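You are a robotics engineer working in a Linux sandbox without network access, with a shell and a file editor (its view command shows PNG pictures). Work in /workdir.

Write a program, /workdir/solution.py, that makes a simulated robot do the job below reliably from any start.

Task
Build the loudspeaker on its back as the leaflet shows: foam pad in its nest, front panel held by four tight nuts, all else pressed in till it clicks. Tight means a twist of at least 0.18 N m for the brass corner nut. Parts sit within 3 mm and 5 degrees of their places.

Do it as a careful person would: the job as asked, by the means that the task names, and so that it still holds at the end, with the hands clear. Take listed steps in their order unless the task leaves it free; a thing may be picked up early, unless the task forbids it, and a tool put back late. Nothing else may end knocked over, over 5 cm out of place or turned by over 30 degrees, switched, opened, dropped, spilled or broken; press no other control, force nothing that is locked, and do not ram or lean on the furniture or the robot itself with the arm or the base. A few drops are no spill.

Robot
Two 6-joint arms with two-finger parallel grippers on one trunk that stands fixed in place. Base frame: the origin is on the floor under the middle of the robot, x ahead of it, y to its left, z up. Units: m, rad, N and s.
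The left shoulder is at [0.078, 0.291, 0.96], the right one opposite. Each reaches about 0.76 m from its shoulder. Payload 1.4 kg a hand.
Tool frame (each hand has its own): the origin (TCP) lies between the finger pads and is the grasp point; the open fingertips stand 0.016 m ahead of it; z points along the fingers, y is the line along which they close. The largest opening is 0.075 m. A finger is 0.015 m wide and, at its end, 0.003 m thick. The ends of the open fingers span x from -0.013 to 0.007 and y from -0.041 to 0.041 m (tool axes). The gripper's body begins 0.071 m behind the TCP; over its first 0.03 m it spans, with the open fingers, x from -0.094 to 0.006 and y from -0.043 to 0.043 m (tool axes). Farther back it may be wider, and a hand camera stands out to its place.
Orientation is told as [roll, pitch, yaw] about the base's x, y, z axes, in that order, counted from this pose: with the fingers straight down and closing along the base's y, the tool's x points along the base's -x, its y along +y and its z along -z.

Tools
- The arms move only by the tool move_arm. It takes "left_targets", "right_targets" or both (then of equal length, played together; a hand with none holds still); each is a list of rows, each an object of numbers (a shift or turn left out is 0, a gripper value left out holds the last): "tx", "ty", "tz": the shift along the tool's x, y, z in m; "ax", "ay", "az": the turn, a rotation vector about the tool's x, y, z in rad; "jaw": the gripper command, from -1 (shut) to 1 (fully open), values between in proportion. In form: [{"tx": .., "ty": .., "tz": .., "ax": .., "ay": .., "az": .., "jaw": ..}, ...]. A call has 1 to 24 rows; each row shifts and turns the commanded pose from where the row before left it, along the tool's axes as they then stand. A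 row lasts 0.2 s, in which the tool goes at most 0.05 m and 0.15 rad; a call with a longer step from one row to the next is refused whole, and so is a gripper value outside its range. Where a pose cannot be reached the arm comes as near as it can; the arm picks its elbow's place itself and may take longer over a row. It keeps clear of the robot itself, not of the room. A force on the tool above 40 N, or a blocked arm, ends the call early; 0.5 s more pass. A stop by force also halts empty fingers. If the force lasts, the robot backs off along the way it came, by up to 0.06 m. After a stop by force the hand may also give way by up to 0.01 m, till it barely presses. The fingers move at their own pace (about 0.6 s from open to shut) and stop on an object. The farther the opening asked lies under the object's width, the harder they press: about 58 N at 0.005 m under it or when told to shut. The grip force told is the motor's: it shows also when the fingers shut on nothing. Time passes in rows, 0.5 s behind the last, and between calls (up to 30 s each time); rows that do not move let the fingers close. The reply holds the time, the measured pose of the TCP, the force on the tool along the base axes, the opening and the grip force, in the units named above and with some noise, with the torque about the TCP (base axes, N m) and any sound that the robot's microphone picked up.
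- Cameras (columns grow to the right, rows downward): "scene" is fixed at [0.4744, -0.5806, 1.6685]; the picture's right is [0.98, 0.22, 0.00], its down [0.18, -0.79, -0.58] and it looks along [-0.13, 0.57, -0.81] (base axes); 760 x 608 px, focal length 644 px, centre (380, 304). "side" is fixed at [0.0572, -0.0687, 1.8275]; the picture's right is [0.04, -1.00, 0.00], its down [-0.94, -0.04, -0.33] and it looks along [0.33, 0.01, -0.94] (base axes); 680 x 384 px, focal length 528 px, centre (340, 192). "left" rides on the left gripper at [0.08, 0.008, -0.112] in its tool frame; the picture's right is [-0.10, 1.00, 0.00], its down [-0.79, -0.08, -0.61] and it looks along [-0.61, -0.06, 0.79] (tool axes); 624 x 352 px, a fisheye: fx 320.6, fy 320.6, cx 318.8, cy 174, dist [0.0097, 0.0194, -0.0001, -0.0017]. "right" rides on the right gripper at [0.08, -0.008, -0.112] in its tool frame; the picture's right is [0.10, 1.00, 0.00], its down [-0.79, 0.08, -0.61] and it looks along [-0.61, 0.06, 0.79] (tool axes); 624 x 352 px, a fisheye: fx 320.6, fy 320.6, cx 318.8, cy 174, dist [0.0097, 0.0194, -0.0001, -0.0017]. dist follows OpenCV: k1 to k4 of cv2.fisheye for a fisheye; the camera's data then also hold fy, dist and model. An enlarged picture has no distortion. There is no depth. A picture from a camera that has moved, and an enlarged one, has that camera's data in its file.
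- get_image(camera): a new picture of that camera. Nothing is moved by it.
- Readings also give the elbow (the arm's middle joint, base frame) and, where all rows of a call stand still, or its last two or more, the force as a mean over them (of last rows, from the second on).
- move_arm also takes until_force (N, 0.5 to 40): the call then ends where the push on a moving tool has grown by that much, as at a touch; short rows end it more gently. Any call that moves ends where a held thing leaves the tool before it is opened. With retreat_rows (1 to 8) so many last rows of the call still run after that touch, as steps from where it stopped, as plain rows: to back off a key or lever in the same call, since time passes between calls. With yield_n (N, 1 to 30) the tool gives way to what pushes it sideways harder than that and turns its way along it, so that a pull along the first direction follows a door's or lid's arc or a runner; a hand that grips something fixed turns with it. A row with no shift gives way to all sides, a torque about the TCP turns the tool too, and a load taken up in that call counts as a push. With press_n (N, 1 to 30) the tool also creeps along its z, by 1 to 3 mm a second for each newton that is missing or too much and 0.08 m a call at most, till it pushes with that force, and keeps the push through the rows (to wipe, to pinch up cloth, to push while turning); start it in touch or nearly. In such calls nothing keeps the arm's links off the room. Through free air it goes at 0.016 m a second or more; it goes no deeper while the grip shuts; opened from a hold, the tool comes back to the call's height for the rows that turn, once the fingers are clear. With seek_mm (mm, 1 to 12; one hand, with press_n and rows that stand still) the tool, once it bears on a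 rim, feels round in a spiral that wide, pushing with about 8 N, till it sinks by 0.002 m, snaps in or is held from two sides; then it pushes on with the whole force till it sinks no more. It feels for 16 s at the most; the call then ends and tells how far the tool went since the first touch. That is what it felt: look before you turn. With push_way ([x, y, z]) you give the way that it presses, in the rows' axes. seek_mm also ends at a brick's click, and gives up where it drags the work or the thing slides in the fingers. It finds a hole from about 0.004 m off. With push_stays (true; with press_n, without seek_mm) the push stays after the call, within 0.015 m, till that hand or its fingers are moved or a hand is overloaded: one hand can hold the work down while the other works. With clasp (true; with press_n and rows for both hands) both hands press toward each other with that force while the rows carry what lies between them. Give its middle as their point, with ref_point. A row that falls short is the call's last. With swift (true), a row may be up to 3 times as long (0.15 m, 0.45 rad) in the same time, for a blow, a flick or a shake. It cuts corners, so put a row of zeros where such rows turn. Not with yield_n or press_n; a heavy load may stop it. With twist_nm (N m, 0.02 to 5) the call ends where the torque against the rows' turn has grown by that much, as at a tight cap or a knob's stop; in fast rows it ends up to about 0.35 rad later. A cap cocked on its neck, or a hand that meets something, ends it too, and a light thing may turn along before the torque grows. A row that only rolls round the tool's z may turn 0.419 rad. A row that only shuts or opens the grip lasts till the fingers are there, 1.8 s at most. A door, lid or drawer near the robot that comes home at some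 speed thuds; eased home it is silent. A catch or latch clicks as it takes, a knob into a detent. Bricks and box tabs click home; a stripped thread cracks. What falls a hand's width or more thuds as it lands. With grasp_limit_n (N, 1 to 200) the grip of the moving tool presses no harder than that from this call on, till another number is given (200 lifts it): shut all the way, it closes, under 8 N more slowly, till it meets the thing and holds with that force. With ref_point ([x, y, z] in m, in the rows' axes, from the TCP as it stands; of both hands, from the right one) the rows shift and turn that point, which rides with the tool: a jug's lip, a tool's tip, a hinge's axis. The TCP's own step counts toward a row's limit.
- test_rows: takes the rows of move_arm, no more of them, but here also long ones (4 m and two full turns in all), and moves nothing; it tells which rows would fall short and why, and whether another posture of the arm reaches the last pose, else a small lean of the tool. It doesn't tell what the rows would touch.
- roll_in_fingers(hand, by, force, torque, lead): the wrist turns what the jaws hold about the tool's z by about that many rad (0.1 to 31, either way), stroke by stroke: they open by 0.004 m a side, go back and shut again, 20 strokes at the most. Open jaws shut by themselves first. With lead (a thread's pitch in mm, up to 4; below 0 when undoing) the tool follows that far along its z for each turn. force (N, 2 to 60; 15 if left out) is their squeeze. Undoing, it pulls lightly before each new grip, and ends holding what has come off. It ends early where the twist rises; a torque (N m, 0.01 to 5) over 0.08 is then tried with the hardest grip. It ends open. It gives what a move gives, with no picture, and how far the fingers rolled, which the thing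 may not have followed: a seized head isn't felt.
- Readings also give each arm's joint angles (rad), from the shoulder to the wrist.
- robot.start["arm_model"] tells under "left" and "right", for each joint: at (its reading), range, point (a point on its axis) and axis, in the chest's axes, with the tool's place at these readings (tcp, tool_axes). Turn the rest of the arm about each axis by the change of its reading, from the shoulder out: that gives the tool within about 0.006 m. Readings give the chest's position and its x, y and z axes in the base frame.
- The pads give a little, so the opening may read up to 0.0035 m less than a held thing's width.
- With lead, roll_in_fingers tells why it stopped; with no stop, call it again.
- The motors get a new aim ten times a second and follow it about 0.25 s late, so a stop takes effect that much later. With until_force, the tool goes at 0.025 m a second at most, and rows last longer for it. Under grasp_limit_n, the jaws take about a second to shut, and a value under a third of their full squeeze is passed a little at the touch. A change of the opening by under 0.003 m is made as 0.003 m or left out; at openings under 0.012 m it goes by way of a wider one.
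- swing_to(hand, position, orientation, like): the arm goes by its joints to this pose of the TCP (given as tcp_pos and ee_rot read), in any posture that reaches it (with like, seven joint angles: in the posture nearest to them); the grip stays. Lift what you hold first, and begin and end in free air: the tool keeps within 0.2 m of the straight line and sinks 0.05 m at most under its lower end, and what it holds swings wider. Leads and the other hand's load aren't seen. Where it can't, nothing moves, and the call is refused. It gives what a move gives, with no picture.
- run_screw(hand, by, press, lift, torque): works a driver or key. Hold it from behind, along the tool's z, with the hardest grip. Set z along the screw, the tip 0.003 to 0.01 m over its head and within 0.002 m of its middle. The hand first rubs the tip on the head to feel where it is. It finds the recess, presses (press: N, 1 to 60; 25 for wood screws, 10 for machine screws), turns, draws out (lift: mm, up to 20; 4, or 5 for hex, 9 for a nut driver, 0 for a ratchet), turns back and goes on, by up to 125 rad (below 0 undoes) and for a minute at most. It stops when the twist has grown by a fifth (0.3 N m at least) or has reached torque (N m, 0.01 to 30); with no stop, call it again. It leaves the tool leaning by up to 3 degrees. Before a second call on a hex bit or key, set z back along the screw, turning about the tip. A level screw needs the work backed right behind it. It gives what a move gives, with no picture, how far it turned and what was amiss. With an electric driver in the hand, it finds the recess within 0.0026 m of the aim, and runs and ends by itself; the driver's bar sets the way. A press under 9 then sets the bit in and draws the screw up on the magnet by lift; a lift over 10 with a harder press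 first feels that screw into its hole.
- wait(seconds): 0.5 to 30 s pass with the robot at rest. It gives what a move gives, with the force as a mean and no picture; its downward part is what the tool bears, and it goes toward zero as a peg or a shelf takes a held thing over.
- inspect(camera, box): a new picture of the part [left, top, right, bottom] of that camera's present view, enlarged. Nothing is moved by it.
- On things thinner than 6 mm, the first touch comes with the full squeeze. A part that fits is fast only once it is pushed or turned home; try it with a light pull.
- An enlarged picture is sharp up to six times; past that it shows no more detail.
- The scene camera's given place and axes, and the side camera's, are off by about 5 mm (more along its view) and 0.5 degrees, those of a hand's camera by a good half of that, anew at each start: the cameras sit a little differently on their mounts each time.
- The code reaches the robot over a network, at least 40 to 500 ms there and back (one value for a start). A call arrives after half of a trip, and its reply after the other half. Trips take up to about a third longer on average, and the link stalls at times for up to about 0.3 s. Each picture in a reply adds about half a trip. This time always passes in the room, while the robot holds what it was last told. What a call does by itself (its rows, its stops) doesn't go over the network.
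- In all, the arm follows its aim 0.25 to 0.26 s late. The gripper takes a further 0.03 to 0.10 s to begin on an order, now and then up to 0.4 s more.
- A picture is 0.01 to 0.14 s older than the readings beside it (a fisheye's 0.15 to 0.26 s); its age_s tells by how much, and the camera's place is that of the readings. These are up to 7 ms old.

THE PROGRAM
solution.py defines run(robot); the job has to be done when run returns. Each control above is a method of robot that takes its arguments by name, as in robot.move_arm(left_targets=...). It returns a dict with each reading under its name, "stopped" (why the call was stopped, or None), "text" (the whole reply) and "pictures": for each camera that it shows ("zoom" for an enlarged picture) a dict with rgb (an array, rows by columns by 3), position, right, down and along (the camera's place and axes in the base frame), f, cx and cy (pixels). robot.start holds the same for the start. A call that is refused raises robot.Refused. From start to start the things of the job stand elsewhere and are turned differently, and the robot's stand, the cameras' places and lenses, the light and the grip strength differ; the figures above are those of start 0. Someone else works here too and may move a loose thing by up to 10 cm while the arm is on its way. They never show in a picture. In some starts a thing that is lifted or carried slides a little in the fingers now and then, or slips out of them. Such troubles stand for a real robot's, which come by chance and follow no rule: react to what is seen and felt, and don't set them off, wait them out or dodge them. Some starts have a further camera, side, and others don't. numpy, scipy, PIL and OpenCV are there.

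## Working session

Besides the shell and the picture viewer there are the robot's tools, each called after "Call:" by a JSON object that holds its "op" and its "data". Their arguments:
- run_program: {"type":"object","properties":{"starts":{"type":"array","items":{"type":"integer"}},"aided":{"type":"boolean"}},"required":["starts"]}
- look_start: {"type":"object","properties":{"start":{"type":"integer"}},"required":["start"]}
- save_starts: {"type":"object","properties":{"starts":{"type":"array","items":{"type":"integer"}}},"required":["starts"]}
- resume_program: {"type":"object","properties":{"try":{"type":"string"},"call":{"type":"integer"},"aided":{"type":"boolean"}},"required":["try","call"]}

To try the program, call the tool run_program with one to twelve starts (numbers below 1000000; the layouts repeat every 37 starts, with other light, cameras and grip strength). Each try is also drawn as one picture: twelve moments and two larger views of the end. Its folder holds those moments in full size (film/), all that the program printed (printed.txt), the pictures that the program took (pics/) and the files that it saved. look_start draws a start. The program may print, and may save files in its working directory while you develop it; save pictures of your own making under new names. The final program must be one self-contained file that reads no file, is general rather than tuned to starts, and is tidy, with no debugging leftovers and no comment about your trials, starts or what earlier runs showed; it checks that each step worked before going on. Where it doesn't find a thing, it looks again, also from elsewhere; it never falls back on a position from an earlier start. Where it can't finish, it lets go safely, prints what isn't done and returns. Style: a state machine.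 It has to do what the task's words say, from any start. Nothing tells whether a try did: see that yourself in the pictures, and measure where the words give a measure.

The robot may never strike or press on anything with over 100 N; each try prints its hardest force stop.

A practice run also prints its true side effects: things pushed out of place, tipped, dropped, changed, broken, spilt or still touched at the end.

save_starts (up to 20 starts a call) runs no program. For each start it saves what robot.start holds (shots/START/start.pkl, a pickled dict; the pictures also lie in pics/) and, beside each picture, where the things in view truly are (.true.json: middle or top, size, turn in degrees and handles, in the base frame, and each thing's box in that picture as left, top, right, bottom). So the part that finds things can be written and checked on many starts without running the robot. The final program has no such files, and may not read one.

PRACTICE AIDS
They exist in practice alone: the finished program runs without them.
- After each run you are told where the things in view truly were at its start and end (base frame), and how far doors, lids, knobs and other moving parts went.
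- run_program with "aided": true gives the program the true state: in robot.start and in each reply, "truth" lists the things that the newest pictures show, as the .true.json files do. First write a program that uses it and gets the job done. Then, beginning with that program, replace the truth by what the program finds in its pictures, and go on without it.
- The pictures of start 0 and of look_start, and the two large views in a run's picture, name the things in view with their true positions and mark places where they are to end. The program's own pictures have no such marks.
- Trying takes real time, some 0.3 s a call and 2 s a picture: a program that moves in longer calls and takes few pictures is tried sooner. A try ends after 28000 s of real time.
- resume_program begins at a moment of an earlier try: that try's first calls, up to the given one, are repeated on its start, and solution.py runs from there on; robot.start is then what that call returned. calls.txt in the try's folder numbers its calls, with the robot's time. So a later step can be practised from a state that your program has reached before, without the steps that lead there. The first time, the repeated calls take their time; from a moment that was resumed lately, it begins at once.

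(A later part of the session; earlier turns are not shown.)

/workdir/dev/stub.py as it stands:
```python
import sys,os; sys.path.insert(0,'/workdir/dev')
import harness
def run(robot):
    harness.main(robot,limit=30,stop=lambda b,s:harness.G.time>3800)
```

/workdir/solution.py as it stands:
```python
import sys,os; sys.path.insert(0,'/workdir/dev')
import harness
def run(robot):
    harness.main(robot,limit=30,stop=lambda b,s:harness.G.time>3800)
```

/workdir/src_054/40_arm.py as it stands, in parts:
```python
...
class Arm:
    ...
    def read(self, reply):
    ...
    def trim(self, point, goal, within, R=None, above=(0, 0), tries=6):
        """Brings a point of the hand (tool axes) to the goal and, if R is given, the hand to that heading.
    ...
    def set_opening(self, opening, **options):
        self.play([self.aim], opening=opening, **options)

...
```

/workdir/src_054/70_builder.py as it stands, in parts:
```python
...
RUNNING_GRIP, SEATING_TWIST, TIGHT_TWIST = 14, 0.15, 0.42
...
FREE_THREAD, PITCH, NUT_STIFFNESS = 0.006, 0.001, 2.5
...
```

Call:
{"op": "run_program", "data": {"starts": [186,188,190], "aided": true}}

```text
start 186: the program ran to its end; ended at 1127 s after 633 calls; force stops 0; side effects: none; picture: runs/055_start186/film.png
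truly, at the start (base frame, m): yellow foam pad middle [0.551, 0.319, 0.784], turned -90.0 degrees; cream front panel middle [0.476, 0.172, 0.789], turned -90.0 degrees; green crossover board middle [0.336, 0.333, 0.785], turned 135.0 degrees; blue capacitor middle [0.332, 0.016, 0.779], turned -28.0 degrees; brass corner nut middle [0.347, -0.105, 0.776], turned -114.0 degrees; brass corner nut middle [0.342, -0.17, 0.776], turned 35.0 degrees; brass corner nut middle [0.344, -0.25, 0.776], turned 167.0 degrees; brass corner nut middle [0.371, -0.31, 0.776], turned -90.0 degrees; woofer middle [0.556, -0.166, 0.803], turned -90.0 degrees; silver trim ring middle [0.556, -0.306, 0.775], turned -90.0 degrees; tweeter middle [0.409, -0.137, 0.786], turned -5.0 degrees; grey port tube middle [0.44, -0.324, 0.784], turned -126.0 degrees; grey port tube middle [0.413, -0.23, 0.784], turned 163.0 degrees; speaker cabinet middle [0.476, -0.006, 0.823], turned -90.0 degrees; speaker work board middle [0.476, -0.006, 0.773], turned -90.0 degrees
truly, at the end (base frame, m): yellow foam pad middle [0.551, 0.319, 0.784], turned -90.0 degrees; cream front panel middle [0.419, -0.004, 0.86], turned -95.0 degrees; green crossover board middle [0.336, 0.333, 0.785], turned 135.0 degrees; blue capacitor middle [0.399, 0.446, 0.776], turned 150.0 degrees; brass corner nut middle [0.317, -0.053, 0.87], turned 110.0 degrees; brass corner nut middle [0.521, 0.044, 0.87], turned -69.0 degrees; brass corner nut middle [0.344, -0.25, 0.776], turned 167.0 degrees; brass corner nut middle [0.371, -0.31, 0.776], turned -90.0 degrees; woofer middle [0.556, -0.166, 0.803], turned -90.0 degrees; silver trim ring middle [0.556, -0.306, 0.775], turned -90.0 degrees; tweeter middle [0.409, -0.137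, 0.786], turned -5.0 degrees; grey port tube middle [0.44, -0.324, 0.784], turned -126.0 degrees; grey port tube middle [0.413, -0.23, 0.784], turned 162.0 degrees
truly, parts that move: lighter trigger slides from 0 (shut) to 3 (open) mm: -0 at the start, -0 to -0 on the way, -0 at the end
lean 0 M.46 y209 relax M.13 y209 off y209 | undo y209: -.13/0 -.15/0 -.04/0 .07/0 -.11/0 -.24/0 -.35/1 -.34/4 -.22/7 -.14/10 -.14/16 -.05/21 .10/18 .18/13 .21/11 .18/9 .26/7 .31/5 .37/4 .41/2 .47/0 .50/-2 .55/-4
lean 35 M.44 y26 relax M.06 y26 off y26 | undo y26: -.36/0 -.34/3 -.31/5 -.27/8 -.23/11 -.19/14 -.16/16 -.07/20 -.05/22 -.07/25 -.06/31 -.04/39 .03/35 .05/31 .09/29 .06/26 .05/24 .10/22 .08/20 .13/17 .19/15 .21/12 .23/10 .28/8 .27/6 .38/4 .41/2 .43/0
left: [] t 1127 cpu 120 mem 215 nut:PICK:Stopped nut:search

start 188: the program ran to its end; ended at 898 s after 495 calls; force stops 0; side effects: none; picture: runs/055_start188/film.png
truly, at the start (base frame, m): yellow foam pad middle [0.451, 0.319, 0.784], turned -90.0 degrees; cream front panel middle [0.376, 0.172, 0.789], turned -90.0 degrees; green crossover board middle [0.351, 0.365, 0.785], turned -125.0 degrees; blue capacitor middle [0.235, 0.19, 0.779], turned -96.0 degrees; brass corner nut middle [0.273, -0.112, 0.776], turned 5.0 degrees; brass corner nut middle [0.274, -0.177, 0.776], turned 151.0 degrees; brass corner nut middle [0.271, -0.252, 0.776], turned -90.0 degrees; brass corner nut middle [0.271, -0.31, 0.776], turned -90.0 degrees; woofer middle [0.456, -0.166, 0.803], turned -90.0 degrees; silver trim ring middle [0.456, -0.306, 0.775], turned -90.0 degrees; tweeter middle [0.338, -0.112, 0.786], turned 138.0 degrees; grey port tube middle [0.32, -0.359, 0.785], turned 28.0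 degrees; grey port tube middle [0.297, -0.23, 0.785], turned 166.0 degrees; speaker cabinet middle [0.376, -0.006, 0.823], turned -90.0 degrees; speaker work board middle [0.376, -0.006, 0.773], turned -90.0 degrees; loudspeaker leaflet middle [0.632, -0.095, 0.893], turned -91.0 degrees
truly, at the end (base frame, m): yellow foam pad middle [0.451, 0.319, 0.784], turned -90.0 degrees; cream front panel middle [0.376, -0.006, 0.86], turned -90.0 degrees; green crossover board middle [0.351, 0.365, 0.785], turned -125.0 degrees; blue capacitor middle [0.236, 0.189, 0.779], turned -30.0 degrees; brass corner nut middle [0.279, -0.064, 0.87], turned -139.0 degrees; brass corner nut middle [0.473, 0.051, 0.87], turned 41.0 degrees; brass corner nut middle [0.271, -0.252, 0.776], turned -90.0 degrees; brass corner nut middle [0.271, -0.31, 0.776], turned -90.0 degrees; woofer middle [0.456, -0.166, 0.803], turned -90.0 degrees; silver trim ring middle [0.456, -0.306, 0.775], turned -90.0 degrees; tweeter middle [0.338, -0.112, 0.786], turned 138.0 degrees; grey port tube middle [0.317, -0.355, 0.784], turned 107.0 degrees; grey port tube middle [0.296, -0.235, 0.784], turned -116.0 degrees; lighter trigger middle [0.515, 0.656, 0.788], slid to -0.0 (shut 0.0, open 0.003); coffee pot middle [0.57, -0.413, 0.805], turned 90.0 degrees; candle lighter middle [0.513, 0.641, 0.772], turned -100.0 degrees
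truly, parts that move: lighter trigger slides from 0 (shut) to 3 (open) mm: -0 at the start, -0 to -0 on the way, -0 at the end
lean 0 M.45 y-48 relax M.07 y-48 off y-48 | undo y-48: -.32/0 -.35/2 -.28/5 -.26/8 -.19/11 -.13/14 -.13/17 -.11/19 -.09/22 -.09/25 -.08/29 -.01/35 .10/31 .04/27 .07/24 .05/21 .10/19 .13/17 .18/15 .14/12 .21/10 .26/8 .32/6 .35/4 .39/2 .43/0 .51/-1
lean 15 M.42 y136 relax M.11 y136 off y136 | undo y136: -.32/0 -.27/0 -.22/0 -.15/0 -.11/0 -.03/0 -.04/0 -.11/0 -.28/0 -.38/2 -.28/7 -.17/13 .23/11 .33/6 .36/4 .40/2 .42/1 .46/-1 .50/-3 .57/-5
left: [] t 898 cpu 114 mem 261

start 190: the program ran to its end; ended at 991 s after 583 calls; force stops 0; side effects: none; picture: runs/055_start190/film.png
truly, at the start (base frame, m): yellow foam pad middle [0.494, 0.39, 0.784], turned 8.0 degrees; cream front panel middle [0.426, 0.222, 0.789], turned -90.0 degrees; green crossover board middle [0.339, 0.415, 0.785], turned -143.0 degrees; blue capacitor middle [0.326, 0.347, 0.779], turned -39.0 degrees; brass corner nut middle [0.321, -0.086, 0.776], turned -90.0 degrees; brass corner nut middle [0.321, -0.144, 0.776], turned -90.0 degrees; brass corner nut middle [0.321, -0.202, 0.776], turned -90.0 degrees; brass corner nut middle [0.321, -0.26, 0.776], turned -90.0 degrees; woofer middle [0.506, -0.116, 0.803], turned -90.0 degrees; silver trim ring middle [0.506, -0.256, 0.775], turned -90.0 degrees; tweeter middle [0.37, -0.277, 0.786], turned 49.0 degrees; grey port tube middle [0.386, -0.063, 0.785], turned 124.0 degrees; grey port tube middle [0.287, -0.321, 0.785], turned -63.0 degrees; speaker cabinet middle [0.426, 0.044, 0.823], turned -90.0 degrees; speaker work board middle [0.426, 0.044, 0.773], turned -90.0 degrees; loudspeaker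 leaflet middle [0.68, -0.045, 0.893], turned -90.0 degrees
truly, at the end (base frame, m): yellow foam pad middle [0.494, 0.391, 0.784], turned 8.0 degrees; cream front panel middle [0.392, 0.048, 0.86], turned -86.0 degrees; green crossover board middle [0.339, 0.415, 0.785], turned -143.0 degrees; blue capacitor middle [0.328, 0.349, 0.779], turned 47.0 degrees; brass corner nut middle [0.298, -0.016, 0.87], turned 132.0 degrees; brass corner nut middle [0.484, 0.11, 0.87], turned -68.0 degrees; brass corner nut middle [0.321, -0.202, 0.776], turned -90.0 degrees; brass corner nut middle [0.321, -0.26, 0.776], turned -90.0 degrees; woofer middle [0.506, -0.115, 0.803], turned -90.0 degrees; silver trim ring middle [0.506, -0.255, 0.775], turned -90.0 degrees; tweeter middle [0.37, -0.277, 0.786], turned 49.0 degrees; grey port tube middle [0.391, -0.06, 0.784], turned 45.0 degrees; grey port tube middle [0.365, -0.395, 0.779], turned -135.0 degrees
truly, parts that move: lighter trigger slides from 0 (shut) to 3 (open) mm: -0 at the start, -0 to -0 on the way, -0 at the end; music box lid turns from 0 (shut) to 100 (open) degrees: -0 at the start, -0 to -0 on the way, -0 at the end
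lean 0 M.45 y210 relax M.07 y209 off y209 | undo y209: -.32/1 -.40/2 -.33/5 -.28/8 -.23/11 -.18/13 -.14/16 -.06/19 -.06/22 -.06/24 -.06/29 -.02/34 .02/31 .05/26 .05/24 .10/21 .07/19 .10/17 .15/15 .18/13 .18/12 .14/12 .03/12 -.07/12 .02/12 .10/12 .23/11 .23/9
lean 10 M.44 y8 relax M.05 y8 off y8 | undo y8: -.31/0 -.36/2 -.34/4 -.27/7 -.23/9 -.19/13 -.15/15 -.09/18 -.07/21 -.08/23 -.06/28 -.06/34 .05/29 .09/25 .10/22 .08/20 .16/18 .15/15 .22/13 .23/11 .23/10 .20/10 .14/10 .07/10 -.04/10 -.07/10 .01/10 .26/10
left: [] t 991 cpu 111 mem 215
```

```bash
cd /workdir && cp dev/stub.py solution.py; for s in 169 185 173; do echo "== $s"; for n in $(grep -n "TROUBLE" runs/054_start$s/log.txt | grep -v "does not go in" | cut -d: -f1); do dev/sl 054_start$s $((n-6)) $((n+8)) | cut -c1-330; echo -; done; done
```

```text
== 169
back 34/30/-1 [3.2 -1.7 18.2] w 49.9 F [-1.9  2.2 -0.3] Mz -0.040 lag [0.6 17.3 -0.6 4.4 10.6 6.4] 
SCREW c583 cab.58(0.2 -0.8 0.8) trim 34/30/-0 [1.9 -1.4 6.8] -> [0.6 -1.1 4.0] 3 calls trim 34/30/-0 [0.6 -1.1 4.0] -> [0.6 -1.1 4.0] 0 calls jaw 13 -> 12.5 TROUBLE Trouble('the fingers missed the nut') 
RECOVER c588 jaw 24 -> 24.2 
STANCE c592 cab.71(2.2 0.9 0.9) nut 0.73 height 0.2 err [-0.7 2.5 1.4] y8 t0 at [98.0 56.0 100.5] #114 cab.65(-1.8 -0.1 -0.8) nut 0.76 height 0.7 err [1.1 2.7 1.4] y8 t0 at [98.0 56.0 100.5] #116 
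-
== 185

PLAN c391 plan nut left 3.0 final -165/-15/0 -134/-15/0 G [-0.8 0.0 21.6] open [44.5 44.5] 
PICK c391 see l-165/-15/1 .57 t0 e(-0.6 0.4 -0.6) t0#73 trim -166/-19/-2 [-4.4 -4.4 1.3] -> [-0.2 2.5 2.4] 3 calls jaw 0 -> 0.0 TROUBLE Lost('the fingers missed the nut') 
RECOVER c403 jaw 12 -> 12.0 
SEARCH c407 search tube 8 0.70[-47.8 -256.0 13.2] 0.66[-38.9 -90.6 11.3] 0.22[-97.3 23.8 107.3] 0.14[232.8 254.5 3.3] search nut 8 0.51[-146.3 -156.3 5.2] 0.34[-31.7 -280.4 5.7] 0.33[-1.6 168.7 11.0] 0.31[29.7 169.4 10.2] 0.27[-105.5 36.6 104.2] 
LOOK c421 
-

PICK c716 see r120/-19/0 .64 t0 e(-2.2 2.7 -0.7) t0#144 trim 120/-19/0 [0.5 -2.3 -1.0] -> [-1.1 0.2 -1.8] 2 calls jaw 0 -> 20.5 see r120/-19/-0 .57 t1 e(-2.4 1.6 0.3) t0#145 TROUBLE Stopped('stopped in row 7 (right hand): the held thing left the tool; the commanded pose is now the measured one') 
RECOVER c728 jaw 0 -> 0.0 jaw 12 -> 12.0 
SEARCH c734 
LOOK c748 see r-105/-10/0 .66 t0 e(-2.9 0.6 -1.2) t0#146 
-
== 173

PICK c184 see l-0/20/1 .67 t1 e(-0.1 -3.3 0.8) t0#33 trim 0/20/1 [1.4 -1.7 5.8] -> [-0.3 -0.7 -0.7] 1 calls jaw 0 -> 44.2 
SET_DOWN c193 TROUBLE Stopped('stopped in row 5 (left hand): the held thing left the tool; the commanded pose is now the measured one') 
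RECOVER c194 jaw 0 -> 0.0 jaw 12 -> 12.0 
SEARCH c200 
LOOK c211 see l-105/-10/0 .79 t1 e(0.3 0.2 2.9) t0#34 
-
see r120/-20/-0 .86 t0 e(-2.9 1.5 -0.7) t0#318 trim 120/-21/0 [-0.8 1.4 -0.4] -> [0.5 -0.1 2.2] 2 calls jaw 0 -> 5.9 see r120/-22/0 .90 t0 e(-2.8 1.4 -0.2) t1#319 
INSERT c1294 TROUBLE Stopped('stopped in row 5 (right hand): the held thing left the tool; the commanded pose is now the measured one') 
RECOVER c1297 jaw 0 -> 0.0 jaw 12 -> 12.0 
LOOK c1303 see l89/-10/-0 .80 t1 e(-0.7 1.4 2.1) t0#320 
PLAN c1308 plan ring left 3.1 final 34/5/0 79/5/0 G [0.9 46.5 20.1] open [31.0 31.0] 
-
```

```bash
cd /workdir && cat build.py src/10_math.py src/90_main.py; sed -n 1,94p src/20_vision.py
```

```text
import glob
text = "".join(open(f).read() for f in sorted(glob.glob("/workdir/src/*.py")))
open("/workdir/solution.py", "w").write(text)
print(len(text.splitlines()), "lines")
"""Builds the loudspeaker of the leaflet with two arms and their hand cameras."""
import re
from collections import namedtuple
from contextlib import suppress
from copy import copy
from enum import Enum
from functools import cached_property

import cv2
import numpy as np
from scipy.ndimage import gaussian_filter1d, maximum_filter1d
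from scipy.spatial import ConvexHull
from scipy.spatial.transform import Rotation

MM = 1e-3
DEG = np.pi / 180
X, Y, Z = np.eye(3)
FINGERS_DOWN = np.diag([-1.0, 1.0, -1.0])
RNG = np.random.default_rng(0)


class Trouble(Exception):
    """A step did not work as it should; the state machine decides what follows."""


class Lost(Trouble):
    """A part is not where it was thought to be."""


class Askew(Trouble):
    """A part has turned too far in the fingers to go into its seat."""


class NoWay(Trouble):
    """No hand can take a part to its place."""


class Stopped(Trouble):
    """The robot ended a move early."""


class OutOfReach(Stopped):
    """The arm could not take a pose."""


# ---------------------------------------------------------------- poses

def turn(vector):
    """Rotation matrices of one or many rotation vectors."""
    vector = np.asarray(vector, float)
    if vector.ndim == 1:
        return cv2.Rodrigues(vector)[0]
    return Rotation.from_rotvec(vector).as_matrix()


def rotvec(R):
    return Rotation.from_matrix(R).as_rotvec()


def pose(R=None, p=(0, 0, 0)):
    R = np.eye(3) if R is None else np.asarray(R)
    p = np.asarray(p, float)
    T = np.zeros(np.broadcast_shapes(R.shape[:-2], p.shape[:-1]) + (4, 4))
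    T[..., :3, :3], T[..., :3, 3], T[..., 3, 3] = R, p, 1
    return T


def shift(*p):
    return pose(None, p[0] if len(p) == 1 else p)


def spin(angle):
    return pose(turn(np.multiply.outer(angle, Z)))


def inv(T):
    R = np.swapaxes(T[..., :3, :3], -1, -2)
    return pose(R, -(R @ T[..., :3, 3:])[..., 0])


def moved(T, points):
    return np.asarray(points) @ T[:3, :3].T + T[:3, 3]


def unit(v):
    v = np.asarray(v, float)
    return v / np.maximum(np.linalg.norm(v, axis=-1, keepdims=True), 1e-12)


def wrap(angle):
    return (angle + np.pi) % (2 * np.pi) - np.pi


def around(count):
    """So many level unit vectors, evenly spread."""
    angles = np.arange(count) * 2 * np.pi / count
    return np.c_[np.cos(angles), np.sin(angles), np.zeros(count)]


def grid(xs, ys, zs=(0,)):
    return np.stack(np.meshgrid(xs, ys, zs, indexing="ij"), -1).reshape(-1, 3)


def yaw_of(T):
    return np.arctan2(T[1, 0], T[0, 0])


def heading_of(T, near):
    """The heading of a hand, counted within half a turn of another."""
    return near + wrap(np.arctan2(-T[0, 1], T[1, 1]) - near)


def tilt_of(T):
    return np.arccos(np.clip(T[2, 2], -1, 1))


def swing(a, b):
    """The shortest rotation that takes direction a to direction b."""
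    axis = np.cross(a, b) + 1e-9 * np.cross(a, (1, 2, 3))
    return turn(unit(axis) * np.arctan2(np.linalg.norm(axis), np.dot(a, b)))


def blend(A, B, parts):
    """Poses from A to B: straight in place, evenly turned."""
    parts = np.asarray(parts, float)[:, None]
    w = rotvec(A[:3, :3].T @ B[:3, :3])
    return pose(A[:3, :3] @ turn(parts * w), A[:3, 3] + parts * (B[:3, 3] - A[:3, 3]))


def gap(A, B):
    """Shift and rotation vector, in the outer frame, that take pose A to pose B."""
    return np.r_[B[:3, 3] - A[:3, 3], rotvec(B[:3, :3] @ A[:3, :3].T)]


def leaning(heading, lean, bank=0.0):
    """Tool axes with the fingers leaning by `lean` from straight down towards `heading`."""
    heading, lean, bank = np.broadcast_arrays(heading, lean, bank)
    return (turn(np.multiply.outer(heading, Z)) @ turn(np.multiply.outer(-lean, Y))
            @ turn(np.multiply.outer(bank, X)) @ FINGERS_DOWN)


def run(robot):
    Builder(robot).run()


# ---------------------------------------------------------------- shapes and pictures

class Shape:
    """A thing as solids (which hide and collide) and outlines (which are fitted). Sizes go in as mm."""

    def __init__(self):
        self.solids, self.lines, self.circles, self.barrels = [], [], [], []

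    def line(self, a, b):
        self.lines.append((np.array(a) * MM, np.array(b) * MM))
        return self

    def rect(self, low, high, z):
        corners = [(low[0], low[1], z), (high[0], low[1], z), (high[0], high[1], z), (low[0], high[1], z)]
        for i in range(4):
            self.line(corners[i - 1], corners[i])
        return self

    def circle(self, x, y, z, r):
        self.circles.append((np.array([x, y, z]) * MM, r * MM))
        return self

    def box(self, low, high, edges="", holes=()):
        """edges: t(op), s(ides), b(ottom)."""
        low, high = np.minimum(low, high), np.maximum(low, high)
        self.solids.append(("box", low * MM, high * MM, np.reshape(holes, (-1, 3)) * MM))
        for key, z in (("t", high[2]), ("b", low[2])):
            if key in edges:
                self.rect(low, high, z)
        if "s" in edges:
            for x in (low[0], high[0]):
                for y in (low[1], high[1]):
                    self.line((x, y, low[2]), (x, y, high[2]))
        return self

    def cylinder(self, x, y, r, z0, z1, edges="", bore=0.0):
        """edges: as for a box, and T, B for the two ends of the bore."""
        holes = np.reshape([(x, y, bore)] if bore else [], (-1, 3))
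        self.solids.append(("cylinder", np.array([x, y, z0]) * MM, np.array([r, r, z1]) * MM, holes * MM))
        for key, z, radius in (("t", z1, r), ("b", z0, r), ("T", z1, bore), ("B", z0, bore)):
            if key in edges:
                self.circle(x, y, z, radius)
        if "s" in edges:
            self.barrels.append((np.array([x, y]) * MM, r * MM, z0 * MM, z1 * MM))
        return self

    def hulls(self):
        """The corners of each solid, with its holes."""
        for kind, a, b, holes in self.solids:
            if kind == "box":
                yield np.array([(x, y, z) for z in (a[2], b[2]) for x in (a[0], b[0]) for y in (a[1], b[1])]), holes
            else:
                yield np.vstack([np.r_[a[:2], z] + b[0] * around(20) for z in (a[2], b[2])]), holes

    def corners(self):
        return np.vstack([corners for corners, _ in self.hulls()])

    @cached_property
    def ball(self):
        """The middle and radius of a ball that holds all solids."""
        corners = self.corners()
        middle = (corners.min(0) + corners.max(0)) / 2
        return middle, np.linalg.norm(corners - middle, axis=1).max() + 2 * MM

    def outline(self, eye, pitch):
        """Points and tangents along all outlines as seen from the eye, `pitch` rad apart."""
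        lines = list(self.lines)
        for centre, r, z0, z1 in self.barrels:
            d = eye[:2] - centre
            if np.linalg.norm(d) > r:
                for a in np.arctan2(d[1], d[0]) + np.array([1, -1]) * np.arccos(r / np.linalg.norm(d)):
                    p = centre + r * np.array([np.cos(a), np.sin(a)])
                    lines.append((np.r_[p, z0], np.r_[p, z1]))
        points, tangents = [np.zeros((0, 3))], [np.zeros((0, 3))]
        for a, b in lines:
            n = int(np.clip(np.linalg.norm(b - a) / (pitch * max(np.linalg.norm((a + b) / 2 - eye), 0.08)), 1, 40))
            points.append(a + np.outer((np.arange(n) + 0.5) / n, b - a))
            tangents.append(np.tile(unit(b - a), (n, 1)))
        for centre, r in self.circles:
            ring = around(int(np.clip(2 * np.pi * r / (pitch * np.linalg.norm(centre - eye)), 12, 80)))
            points.append(centre + r * ring)
            tangents.append(np.cross(Z, ring))
        return np.vstack(points), np.vstack(tangents)

    def hides(self, eye, points, grow):
        d = points - eye
        d = np.where(np.abs(d) < 1e-9, 1e-9, d)
        hidden = np.zeros(len(points), bool)
        for kind, a, b, holes in self.solids:
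            t0, t1 = (a - grow - eye) / d, (b + grow - eye) / d
            near, far = np.minimum(t0, t1), np.maximum(t0, t1)
            if kind == "box":
```

```bash
cd /workdir && ls && wc -l src/* && grep -n "def tighten" -A75 src/70_builder.py
```

```text
build.py
dev
pics
runs
shots
solution.py
solution_049.py.txt
src
src_043
src_044
src_046
src_047
src_048
src_051
src_054
start0
tools_sum.py
view
   139 src/10_math.py
   310 src/20_vision.py
   148 src/30_models.py
   453 src/40_arm.py
   255 src/50_scene.py
   240 src/55_find.py
   270 src/60_plan.py
   272 src/65_bench.py
   551 src/70_builder.py
     4 src/90_main.py
  2642 total
485:    def tighten(self):
486-        """Turns the nut on in small steps with the full grip, till it stands the twist."""
487-        stroke, arm = self.step.stroke, self.step.stroke.arm
488-        heading, twist = min(stroke.first, stroke.middle + 50 * DEG), 0.0
489-        self.step.false_stops += 1
490-        self.to_nut(heading)
491-        seat, height = self.sight_nut(arm)
492-        self.put_nut(max(self.height if height is None else height, 0))
493-        if height is not None and height > 0.0035:
494-            return State.SCREW
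495-        base = seat - drift_at(stroke, heading)
496-        self.grip_nut(base, heading, 200)
497-        grip = inv(on_nut(stroke, base, heading)) @ arm.T
498-        while twist < TIGHT_TWIST and heading > stroke.last:
499-            step = np.clip((TIGHT_TWIST + 0.05 - twist) / NUT_STIFFNESS, 2 * DEG, 10 * DEG)
500-            arm.play(arm.sweep(on_nut(stroke, base, heading - step * np.array([0, 1])) @ grip)[1:], rest=2, pace=0.6)
501-            heading, twist = heading - step, arm.torque[2]
502-        holds = twist >= TIGHT_TWIST and arm.opening > 0.017
503-        self.off_nut(arm)
504-        return self.done() if holds else State.TIGHTEN if twist > SEATING_TWIST else State.SCREW
505-
506-    def recover(self):
507-        """Backs the hand off after a trouble, and finds the state to go on from."""
508-        bench, arm, trouble, step = self.bench, self.bench.arm, self.trouble, self.step
509-        print(f"{step.name}: {trouble}")
510-        arm.read(bench.link("wait", seconds=1))
511-        if isinstance(trouble, OutOfReach):
512-            arm.barred.append(bench.goal)
513-        if arm.held:
514-            arm.set_opening(0)
515-        if arm.held and (self.clicked or arm.opening < 0.5 * self.move.width):
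516-            arm.held.T = self.scene.dropped(arm.held.kind, arm.T @ arm.H)
517-            arm.held, arm.calibration.load = None, 0.0
518-        arm.relax()
519-        if not arm.held:
520-            arm.set_opening(arm.opening + 0.012, grasp_limit_n=200)
521-        arm.rise(0.03)
522-        if not self.surveyed:
523-            step.troubles += 3
524-            return State.SURVEY
525-        if arm.held:
526-            if not self.final or step.deliveries > 2 or isinstance(trouble, (OutOfReach, Askew)):
527-                self.move, self.final = self.move._replace(place=self.move.pick), False
528-            return State.INSERT if self.final else State.SET_DOWN
529-        if self.thing not in self.scene.things or self.thing.seated:
530-            return State.CHOOSE
531-        if step.at_seat and self.off_axis < 0.005 and not isinstance(trouble, Lost):
532-            return State.STANCE if step.name == "nut" else State.CHECK
533-        if self.state in (State.LOOK, State.PICK, State.SET_DOWN) and isinstance(trouble, (Stopped, Lost)):
534-            step.last_seen = self.thing.middle
535-            return State.SEARCH
536-        return State.LOOK
537-
538-    def finish(self):
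539-        """Lets go of what is still held, takes the hands clear and tells what is not done."""
540-        for arm in self.bench.arms:
541-            with suppress(Exception):
542-                if arm.held:
543-                    self.move = self.move._replace(place=self.move.pick)
544-                    self.set_down()
545-            with suppress(Exception):
546-                self.bench.park(arm)
547-        if self.steps:
548-            print(f"Not done: {', '.join(step.name for step in self.steps)} ({self.trouble})")
549-        else:
550-            print("The loudspeaker is built.")
551-        return State.DONE
```

```bash
cd /workdir && grep -n "def grip_nut" -A45 src/70_builder.py src/65_bench.py; grep -n "def pick" -A80 src/65_bench.py src/70_builder.py | cut -d- -f3- | head -150
```

```text
src/70_builder.py:443:    def grip_nut(self, base, heading, grip):
src/70_builder.py-444-        nut, arm = self.thing, self.step.stroke.arm
src/70_builder.py-445-        for within in (0.0012, 0.0025):
src/70_builder.py-446-            arm.trim(np.zeros(3), on_nut(self.step.stroke, base, heading)[:3, 3], within, tries=3)
src/70_builder.py-447-        arm.set_opening(0.013, grasp_limit_n=grip)
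src/70_builder.py-448-        nut.misses = 0 if 0.017 < arm.opening < 0.026 else nut.misses + 1
src/70_builder.py-449-        if nut.misses:
src/70_builder.py-450-            raise (Trouble if nut.misses == 1 else Lost)("the fingers missed the nut")
src/70_builder.py-451-
src/70_builder.py-452-    def off_nut(self, arm):
src/70_builder.py-453-        arm.relax()
src/70_builder.py-454-        arm.set_opening(NUT_OPENING)
src/70_builder.py-455-        arm.rise(0.022)
src/70_builder.py-456-
src/70_builder.py-457-    def screw(self):
src/70_builder.py-458-        """Runs the nut down by one stroke with a light grip, and feels whether it bears on the panel."""
src/70_builder.py-459-        step, stroke, arm, height = self.step, self.step.stroke, self.step.stroke.arm, self.height
src/70_builder.py-460-        self.to_nut(stroke.first)
src/70_builder.py-461-        base = self.sight_seat(arm)[:3, 3] + max(height, 0) * Z
src/70_builder.py-462-        self.put_nut(height)
src/70_builder.py-463-        if np.linalg.norm(self.seat[:3, 3] - stroke.seat) > 0.005:
src/70_builder.py-464-            return State.STANCE
src/70_builder.py-465-        self.grip_nut(base, stroke.first, RUNNING_GRIP)
src/70_builder.py-466-        twist = SEATING_TWIST + 0.04 * step.false_stops
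src/70_builder.py-467-        try:
src/70_builder.py-468-            arm.play(arm.sweep(nut_arc(stroke, base, stroke.first, stroke.last), push=2 if height > 0.004 else 0.5),
src/70_builder.py-469-                     pace=2.5, swift=True, twist_nm=twist)
src/70_builder.py-470-            bears = arm.torque[2] > twist or height < -0.0007
src/70_builder.py-471-        except OutOfReach:
src/70_builder.py-472-            raise
src/70_builder.py-473-        except Stopped:
src/70_builder.py-474-            bears = True
src/70_builder.py-475-        heading = heading_of(arm.T, stroke.middle)
src/70_builder.py-476-        self.put_nut(height - (stroke.first - heading) / (2 * np.pi) * PITCH)
src/70_builder.py-477-        step.strokes += 1
src/70_builder.py-478-        if bears:
src/70_builder.py-479-            self.off_nut(arm)
src/70_builder.py-480-            return State.TIGHTEN
src/70_builder.py-481-        back = arm.sweep(nut_arc(stroke, base, heading, stroke.first, hop=0.004))
src/70_builder.py-482-        arm.play([arm.q + arm.lead(STILL)] + back, rest=2, pace=2.5, opening=NUT_OPENING, swift=True)
src/70_builder.py-483-        return State.SCREW
src/70_builder.py-484-
src/70_builder.py-485-    def tighten(self):
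src/70_builder.py-486-        """Turns the nut on in small steps with the full grip, till it stands the twist."""
src/70_builder.py-487-        stroke, arm = self.step.stroke, self.step.stroke.arm
src/70_builder.py-488-        heading, twist = min(stroke.first, stroke.middle + 50 * DEG), 0.0
src/70_builder.py:198:    def pick(self):
        """Looks once more from just above the part, grips it and lifts it."""
        bench, thing, move, planned = self.bench, self.thing, self.move, self.thing.T
        arm, kind = move.arm, thing.kind
        bench.travel(arm, shift(0, 0, PICK_LIFT) @ move.pick.T, move.pick.opening)
        self.step.unconfirmed = not bench.sight_resting(arm, thing) and not self.step.unconfirmed
        T = bench.goal = thing.T @ inv(planned) @ move.pick.T
        change = gap(move.pick.T, T)
        if self.step.unconfirmed:
            thing.misses += 1
            return State.LOOK
        if np.linalg.norm(change[:3]) > 0.005 or np.linalg.norm(change[3:]) > 10 * DEG or thing.up < 0:
            return State.PLAN
        arm.glide(shift(0, 0, 0.012) @ T)
        arm.arrive(T)
        arm.trim(np.zeros(3), T[:3, 3], 0.0012, tries=3)
        arm.set_opening(0, grasp_limit_n=kind.grip)
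        if not move.width - (0.022 if kind.soft else 0.005) < arm.opening < move.width + 0.007:
            thing.misses += 1
            raise Lost(f"the fingers missed the {kind.name}")
        thing.T = pinched(thing, move.G, arm.T)
        if not kind.soft:
            bench.sight_resting(arm, thing, tilt=0.02)
        arm.held, arm.H, arm.calibration.load = thing, inv(arm.T) @ thing.T, kind.weight
        arm.rise(PICK_LIFT)
        self.check_hold()
        return State.INSERT if self.final else State.SET_DOWN

    def check_hold(self):
        if self.move.arm.opening < 0.5 * self.move.width:
            raise Trouble(f"the {self.thing.kind.name} has slipped out of the fingers")

    def hand_for(self, T):
        """The hand's pose, near to the planned one, that puts the held part at T or, if it hangs askew, nearly so."""
        kind, H, planned = self.thing.kind, self.move.arm.H, self.move.place.T
        if kind.turns:
            return min(T @ kind.spins() @ inv(H), key=lambda hand: np.linalg.norm(gap(hand, planned)[3:]))
        swerve = rotvec(swing((planned @ H)[:3, 2], T[:3, 2]))
        R = turn(unit(swerve) * min(np.linalg.norm(swerve), MAX_SWERVE)) @ planned[:3, :3]
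        return pose(R, moved(T, kind.middle) - R @ moved(H, kind.middle))

    def let_go(self):
        arm = self.move.arm
        arm.calibration.load = 0.0
        arm.relax()
        self.thing.T, arm.held = arm.T @ arm.H, None
        arm.set_opening(self.move.place.opening, grasp_limit_n=200)
        arm.rise(0.03)

    def set_down(self):
        """Puts the part down, to take it anew or to have it out of the way."""
        arm, kind, place = self.move.arm, self.thing.kind, self.move.place.T @ inv(self.move.G)
        self.bench.travel(arm, shift(0, 0, 0.02) @ self.hand_for(place))
        self.check_hold()
        self.bench.sight_held(arm)
        arm.glide(shift(0, 0, 0.005) @ self.hand_for(place))
        arm.glide(shift(0, 0, -0.002) @ self.hand_for(place), pace=0.15, free=False)
        for _ in range(2):
            height = (moved(arm.T @ arm.H, kind.middle) - moved(place, kind.middle))[2]
            if height > 0.0015:
                arm.lower(arm.H[:3, 3], height + 0.001)
        if height > 0.004:
            arm.barred.append(self.bench.goal)
        self.let_go()
        self.thing.T = shift(0, 0, (moved(place, kind.middle) - self.thing.middle)[2]) @ self.thing.T
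        self.thing.relays += 1
        self.thing.failures += self.thing.relays > 4
        return State.CHOOSE if self.aside else State.LOOK

    def insert(self):
        """Lines the held part up with its seat by sight, works it in and presses it home."""
        bench, step, kind, arm = self.bench, self.step, self.thing.kind, self.move.arm
        step.deliveries += 1
        bench.travel(arm, self.hand_for(shift(0, 0, kind.entry + kind.hover) @ self.seat))
        self.check_hold()
        seat = self.sight_seat(arm)
        if kind.name == "nut":
            step.seat = bench.sight_stud(arm, step.seat)
        arm.glide(self.hand_for(shift(0, 0, kind.entry + 0.004) @ seat), pace=0.3)
        seat, step.at_seat, bench.link.latched = self.sight_seat(arm), True, False
        if tilt_of(self.hand_for(seat) @ arm.H) > 2 * DEG:
```

```bash
cd /workdir && grep -n "def trim" -A32 src/40_arm.py; sed -n 1,45p src/70_builder.py; cat build.py
```

```text
350:    def trim(self, point, goal, within, R=None, above=(0, 0), tries=6):
351-        """Brings a point of the hand (tool axes) to the goal and, if R is given, the hand to that heading.
352-
353-        The point may stay within the heights `above` the goal, on the arc along which the shoulder will lower it.
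354-        """
355-        extra, last = STILL, STILL
356-        for _ in range(tries):
357-            angle = None if R is None else rotvec(R @ self.T[:3, :3].T)[2]
358-            step, effect = self.fine_step(point, goal - moved(self.T, point), angle)
359-            rate = self.rates(point)[2, LIFT]
360-            height = -step[LIFT] * rate
361-            level = above[0] - 2 * within < height < above[1] + 2 * within
362-            step[LIFT], effect[LIFT] = 0 if level else (np.mean(above) - height) / rate, 0 if level else np.inf
363-            if np.linalg.norm(effect) < within:
364-                return
365-            step *= effect > 0.5 * within
366-            extra = np.where(step * last > 0, extra + 0.7 * step, 0)
367-            aim = self.q + step + extra + self.lead(np.sign(step))
368-            self.play([(aim + self.q + self.lead(np.sign(step) * 0.5)) / 2, aim], rest=2)
369-            last = step
370-
371-    def touch_down(self, q, point):
372-        """Lifts the hand, and lowers it till it bears lightly on what a point of it meets at about the joint angles q.
373-
374-        The wrist takes a run-up, always from the same side, so that it stops at the same distance from its command.
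375-        """
376-        lift, wrist = np.eye(6)[LIFT], np.eye(6)[3] + np.eye(6)[4]
377-        down = lift / abs(self.rates(point)[2, LIFT])
378-        high, ready = q - 0.011 * down + self.lead(-lift), q + self.lead(lift + wrist)
379-        firm = ready + lift * (q + BREAKAWAY - ready)
380-        self.play([high] * 2 + [high - wrist * (0.025 + self.play_width)] * 2 + [high] + [high + wrist * self.play_width] * 3
381-                  + [ready - 0.008 * down, ready, firm], rest=2)
382-


# ---------------------------------------------------------------- the state machine

State = Enum("State", "SURVEY CHOOSE SLIDE SEARCH LOOK PLAN PICK SET_DOWN INSERT CHECK PRESS STANCE SCREW TIGHTEN "
                      "RECOVER FINISH DONE")
MAX_TROUBLES, MAX_STATES = 14, 200
PRESS_FORCES = (4, 9, 15, 21, 27, 32)
RUNNING_GRIP, SEATING_TWIST, TIGHT_TWIST = 14, 0.15, 0.42
BRINK, MAX_SWERVE = 0.125, 16 * DEG
FREE_THREAD, PITCH, NUT_STIFFNESS = 0.006, 0.001, 2.5


class Step:
    """A step of the leaflet, and how it has gone so far."""

    def __init__(self, name, seat):
        self.name, self.seat = name, shift(np.array(seat) * MM)
        self.troubles = self.states = self.slides = self.searches = self.presses = self.deliveries = 0
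        self.strokes = self.false_stops = 0
        self.last_seen, self.stroke, self.at_seat, self.unconfirmed = None, None, False, False


class Builder:
    """Each state is a method that does one thing, checks it and returns the next state."""

    def __init__(self, robot):
        self.bench, self.steps = Bench(robot), [Step(*step) for step in LEAFLET]
        self.thing = self.move = self.trouble = None
        self.final = self.aside = self.surveyed = False
        self.state, self.rescues = None, 0

    @property
    def scene(self):
        return self.bench.scene

    @property
    def step(self):
        return self.steps[0]

    @property
    def seat(self):
        return self.scene.cabinet.T @ self.step.seat

    @property
import glob
text = "".join(open(f).read() for f in sorted(glob.glob("/workdir/src/*.py")))
open("/workdir/solution.py", "w").write(text)
print(len(text.splitlines()), "lines")
```

```bash
cd /workdir && python3 - <<'E'
p='src/70_builder.py'
s=open(p).read()
def sub(a,b):
    global s
    assert s.count(a)==1,(a,s.count(a))
    s=s.replace(a,b)
sub("for within in (0.0012, 0.0025):","for within in (0.0012, 0.0018):")
sub("""        arm.trim(np.zeros(3), T[:3, 3], 0.0012, tries=3)
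        arm.set_opening(0, grasp_limit_n=kind.grip)""","""        for within in (0.0012, 0.0022):
            arm.trim(np.zeros(3), T[:3, 3], within, tries=3)
        arm.set_opening(0, grasp_limit_n=kind.grip)""")
sub("""        while twist < TIGHT_TWIST and heading > stroke.last:
            step = np.clip((TIGHT_TWIST + 0.05 - twist) / NUT_STIFFNESS, 2 * DEG, 10 * DEG)
""","""        tight = TIGHT_TWIST - 0.02 * np.clip(self.step.false_stops - 5, 0, 4)
        while twist < tight and heading > stroke.last:
            step = np.clip((tight + 0.05 - twist) / NUT_STIFFNESS, 2 * DEG, 10 * DEG)
""")
sub("holds = twist >= TIGHT_TWIST and","holds = twist >= tight and")
open(p,'w').write(s)
E
python3 build.py && python3 -c "import ast;ast.parse(open('solution.py').read())" && grep -n "open(" solution.py; grep -n "truth" solution.py; head -20 solution.py; cp solution.py solution_056.py.txt
```

```text
2644 lines
"""Builds the loudspeaker of the leaflet with two arms and their hand cameras."""
import re
from collections import namedtuple
from contextlib import suppress
from copy import copy
from enum import Enum
from functools import cached_property

import cv2
import numpy as np
from scipy.ndimage import gaussian_filter1d, maximum_filter1d
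from scipy.spatial import ConvexHull
from scipy.spatial.transform import Rotation

MM = 1e-3
DEG = np.pi / 180
X, Y, Z = np.eye(3)
FINGERS_DOWN = np.diag([-1.0, 1.0, -1.0])
RNG = np.random.default_rng(0)
```

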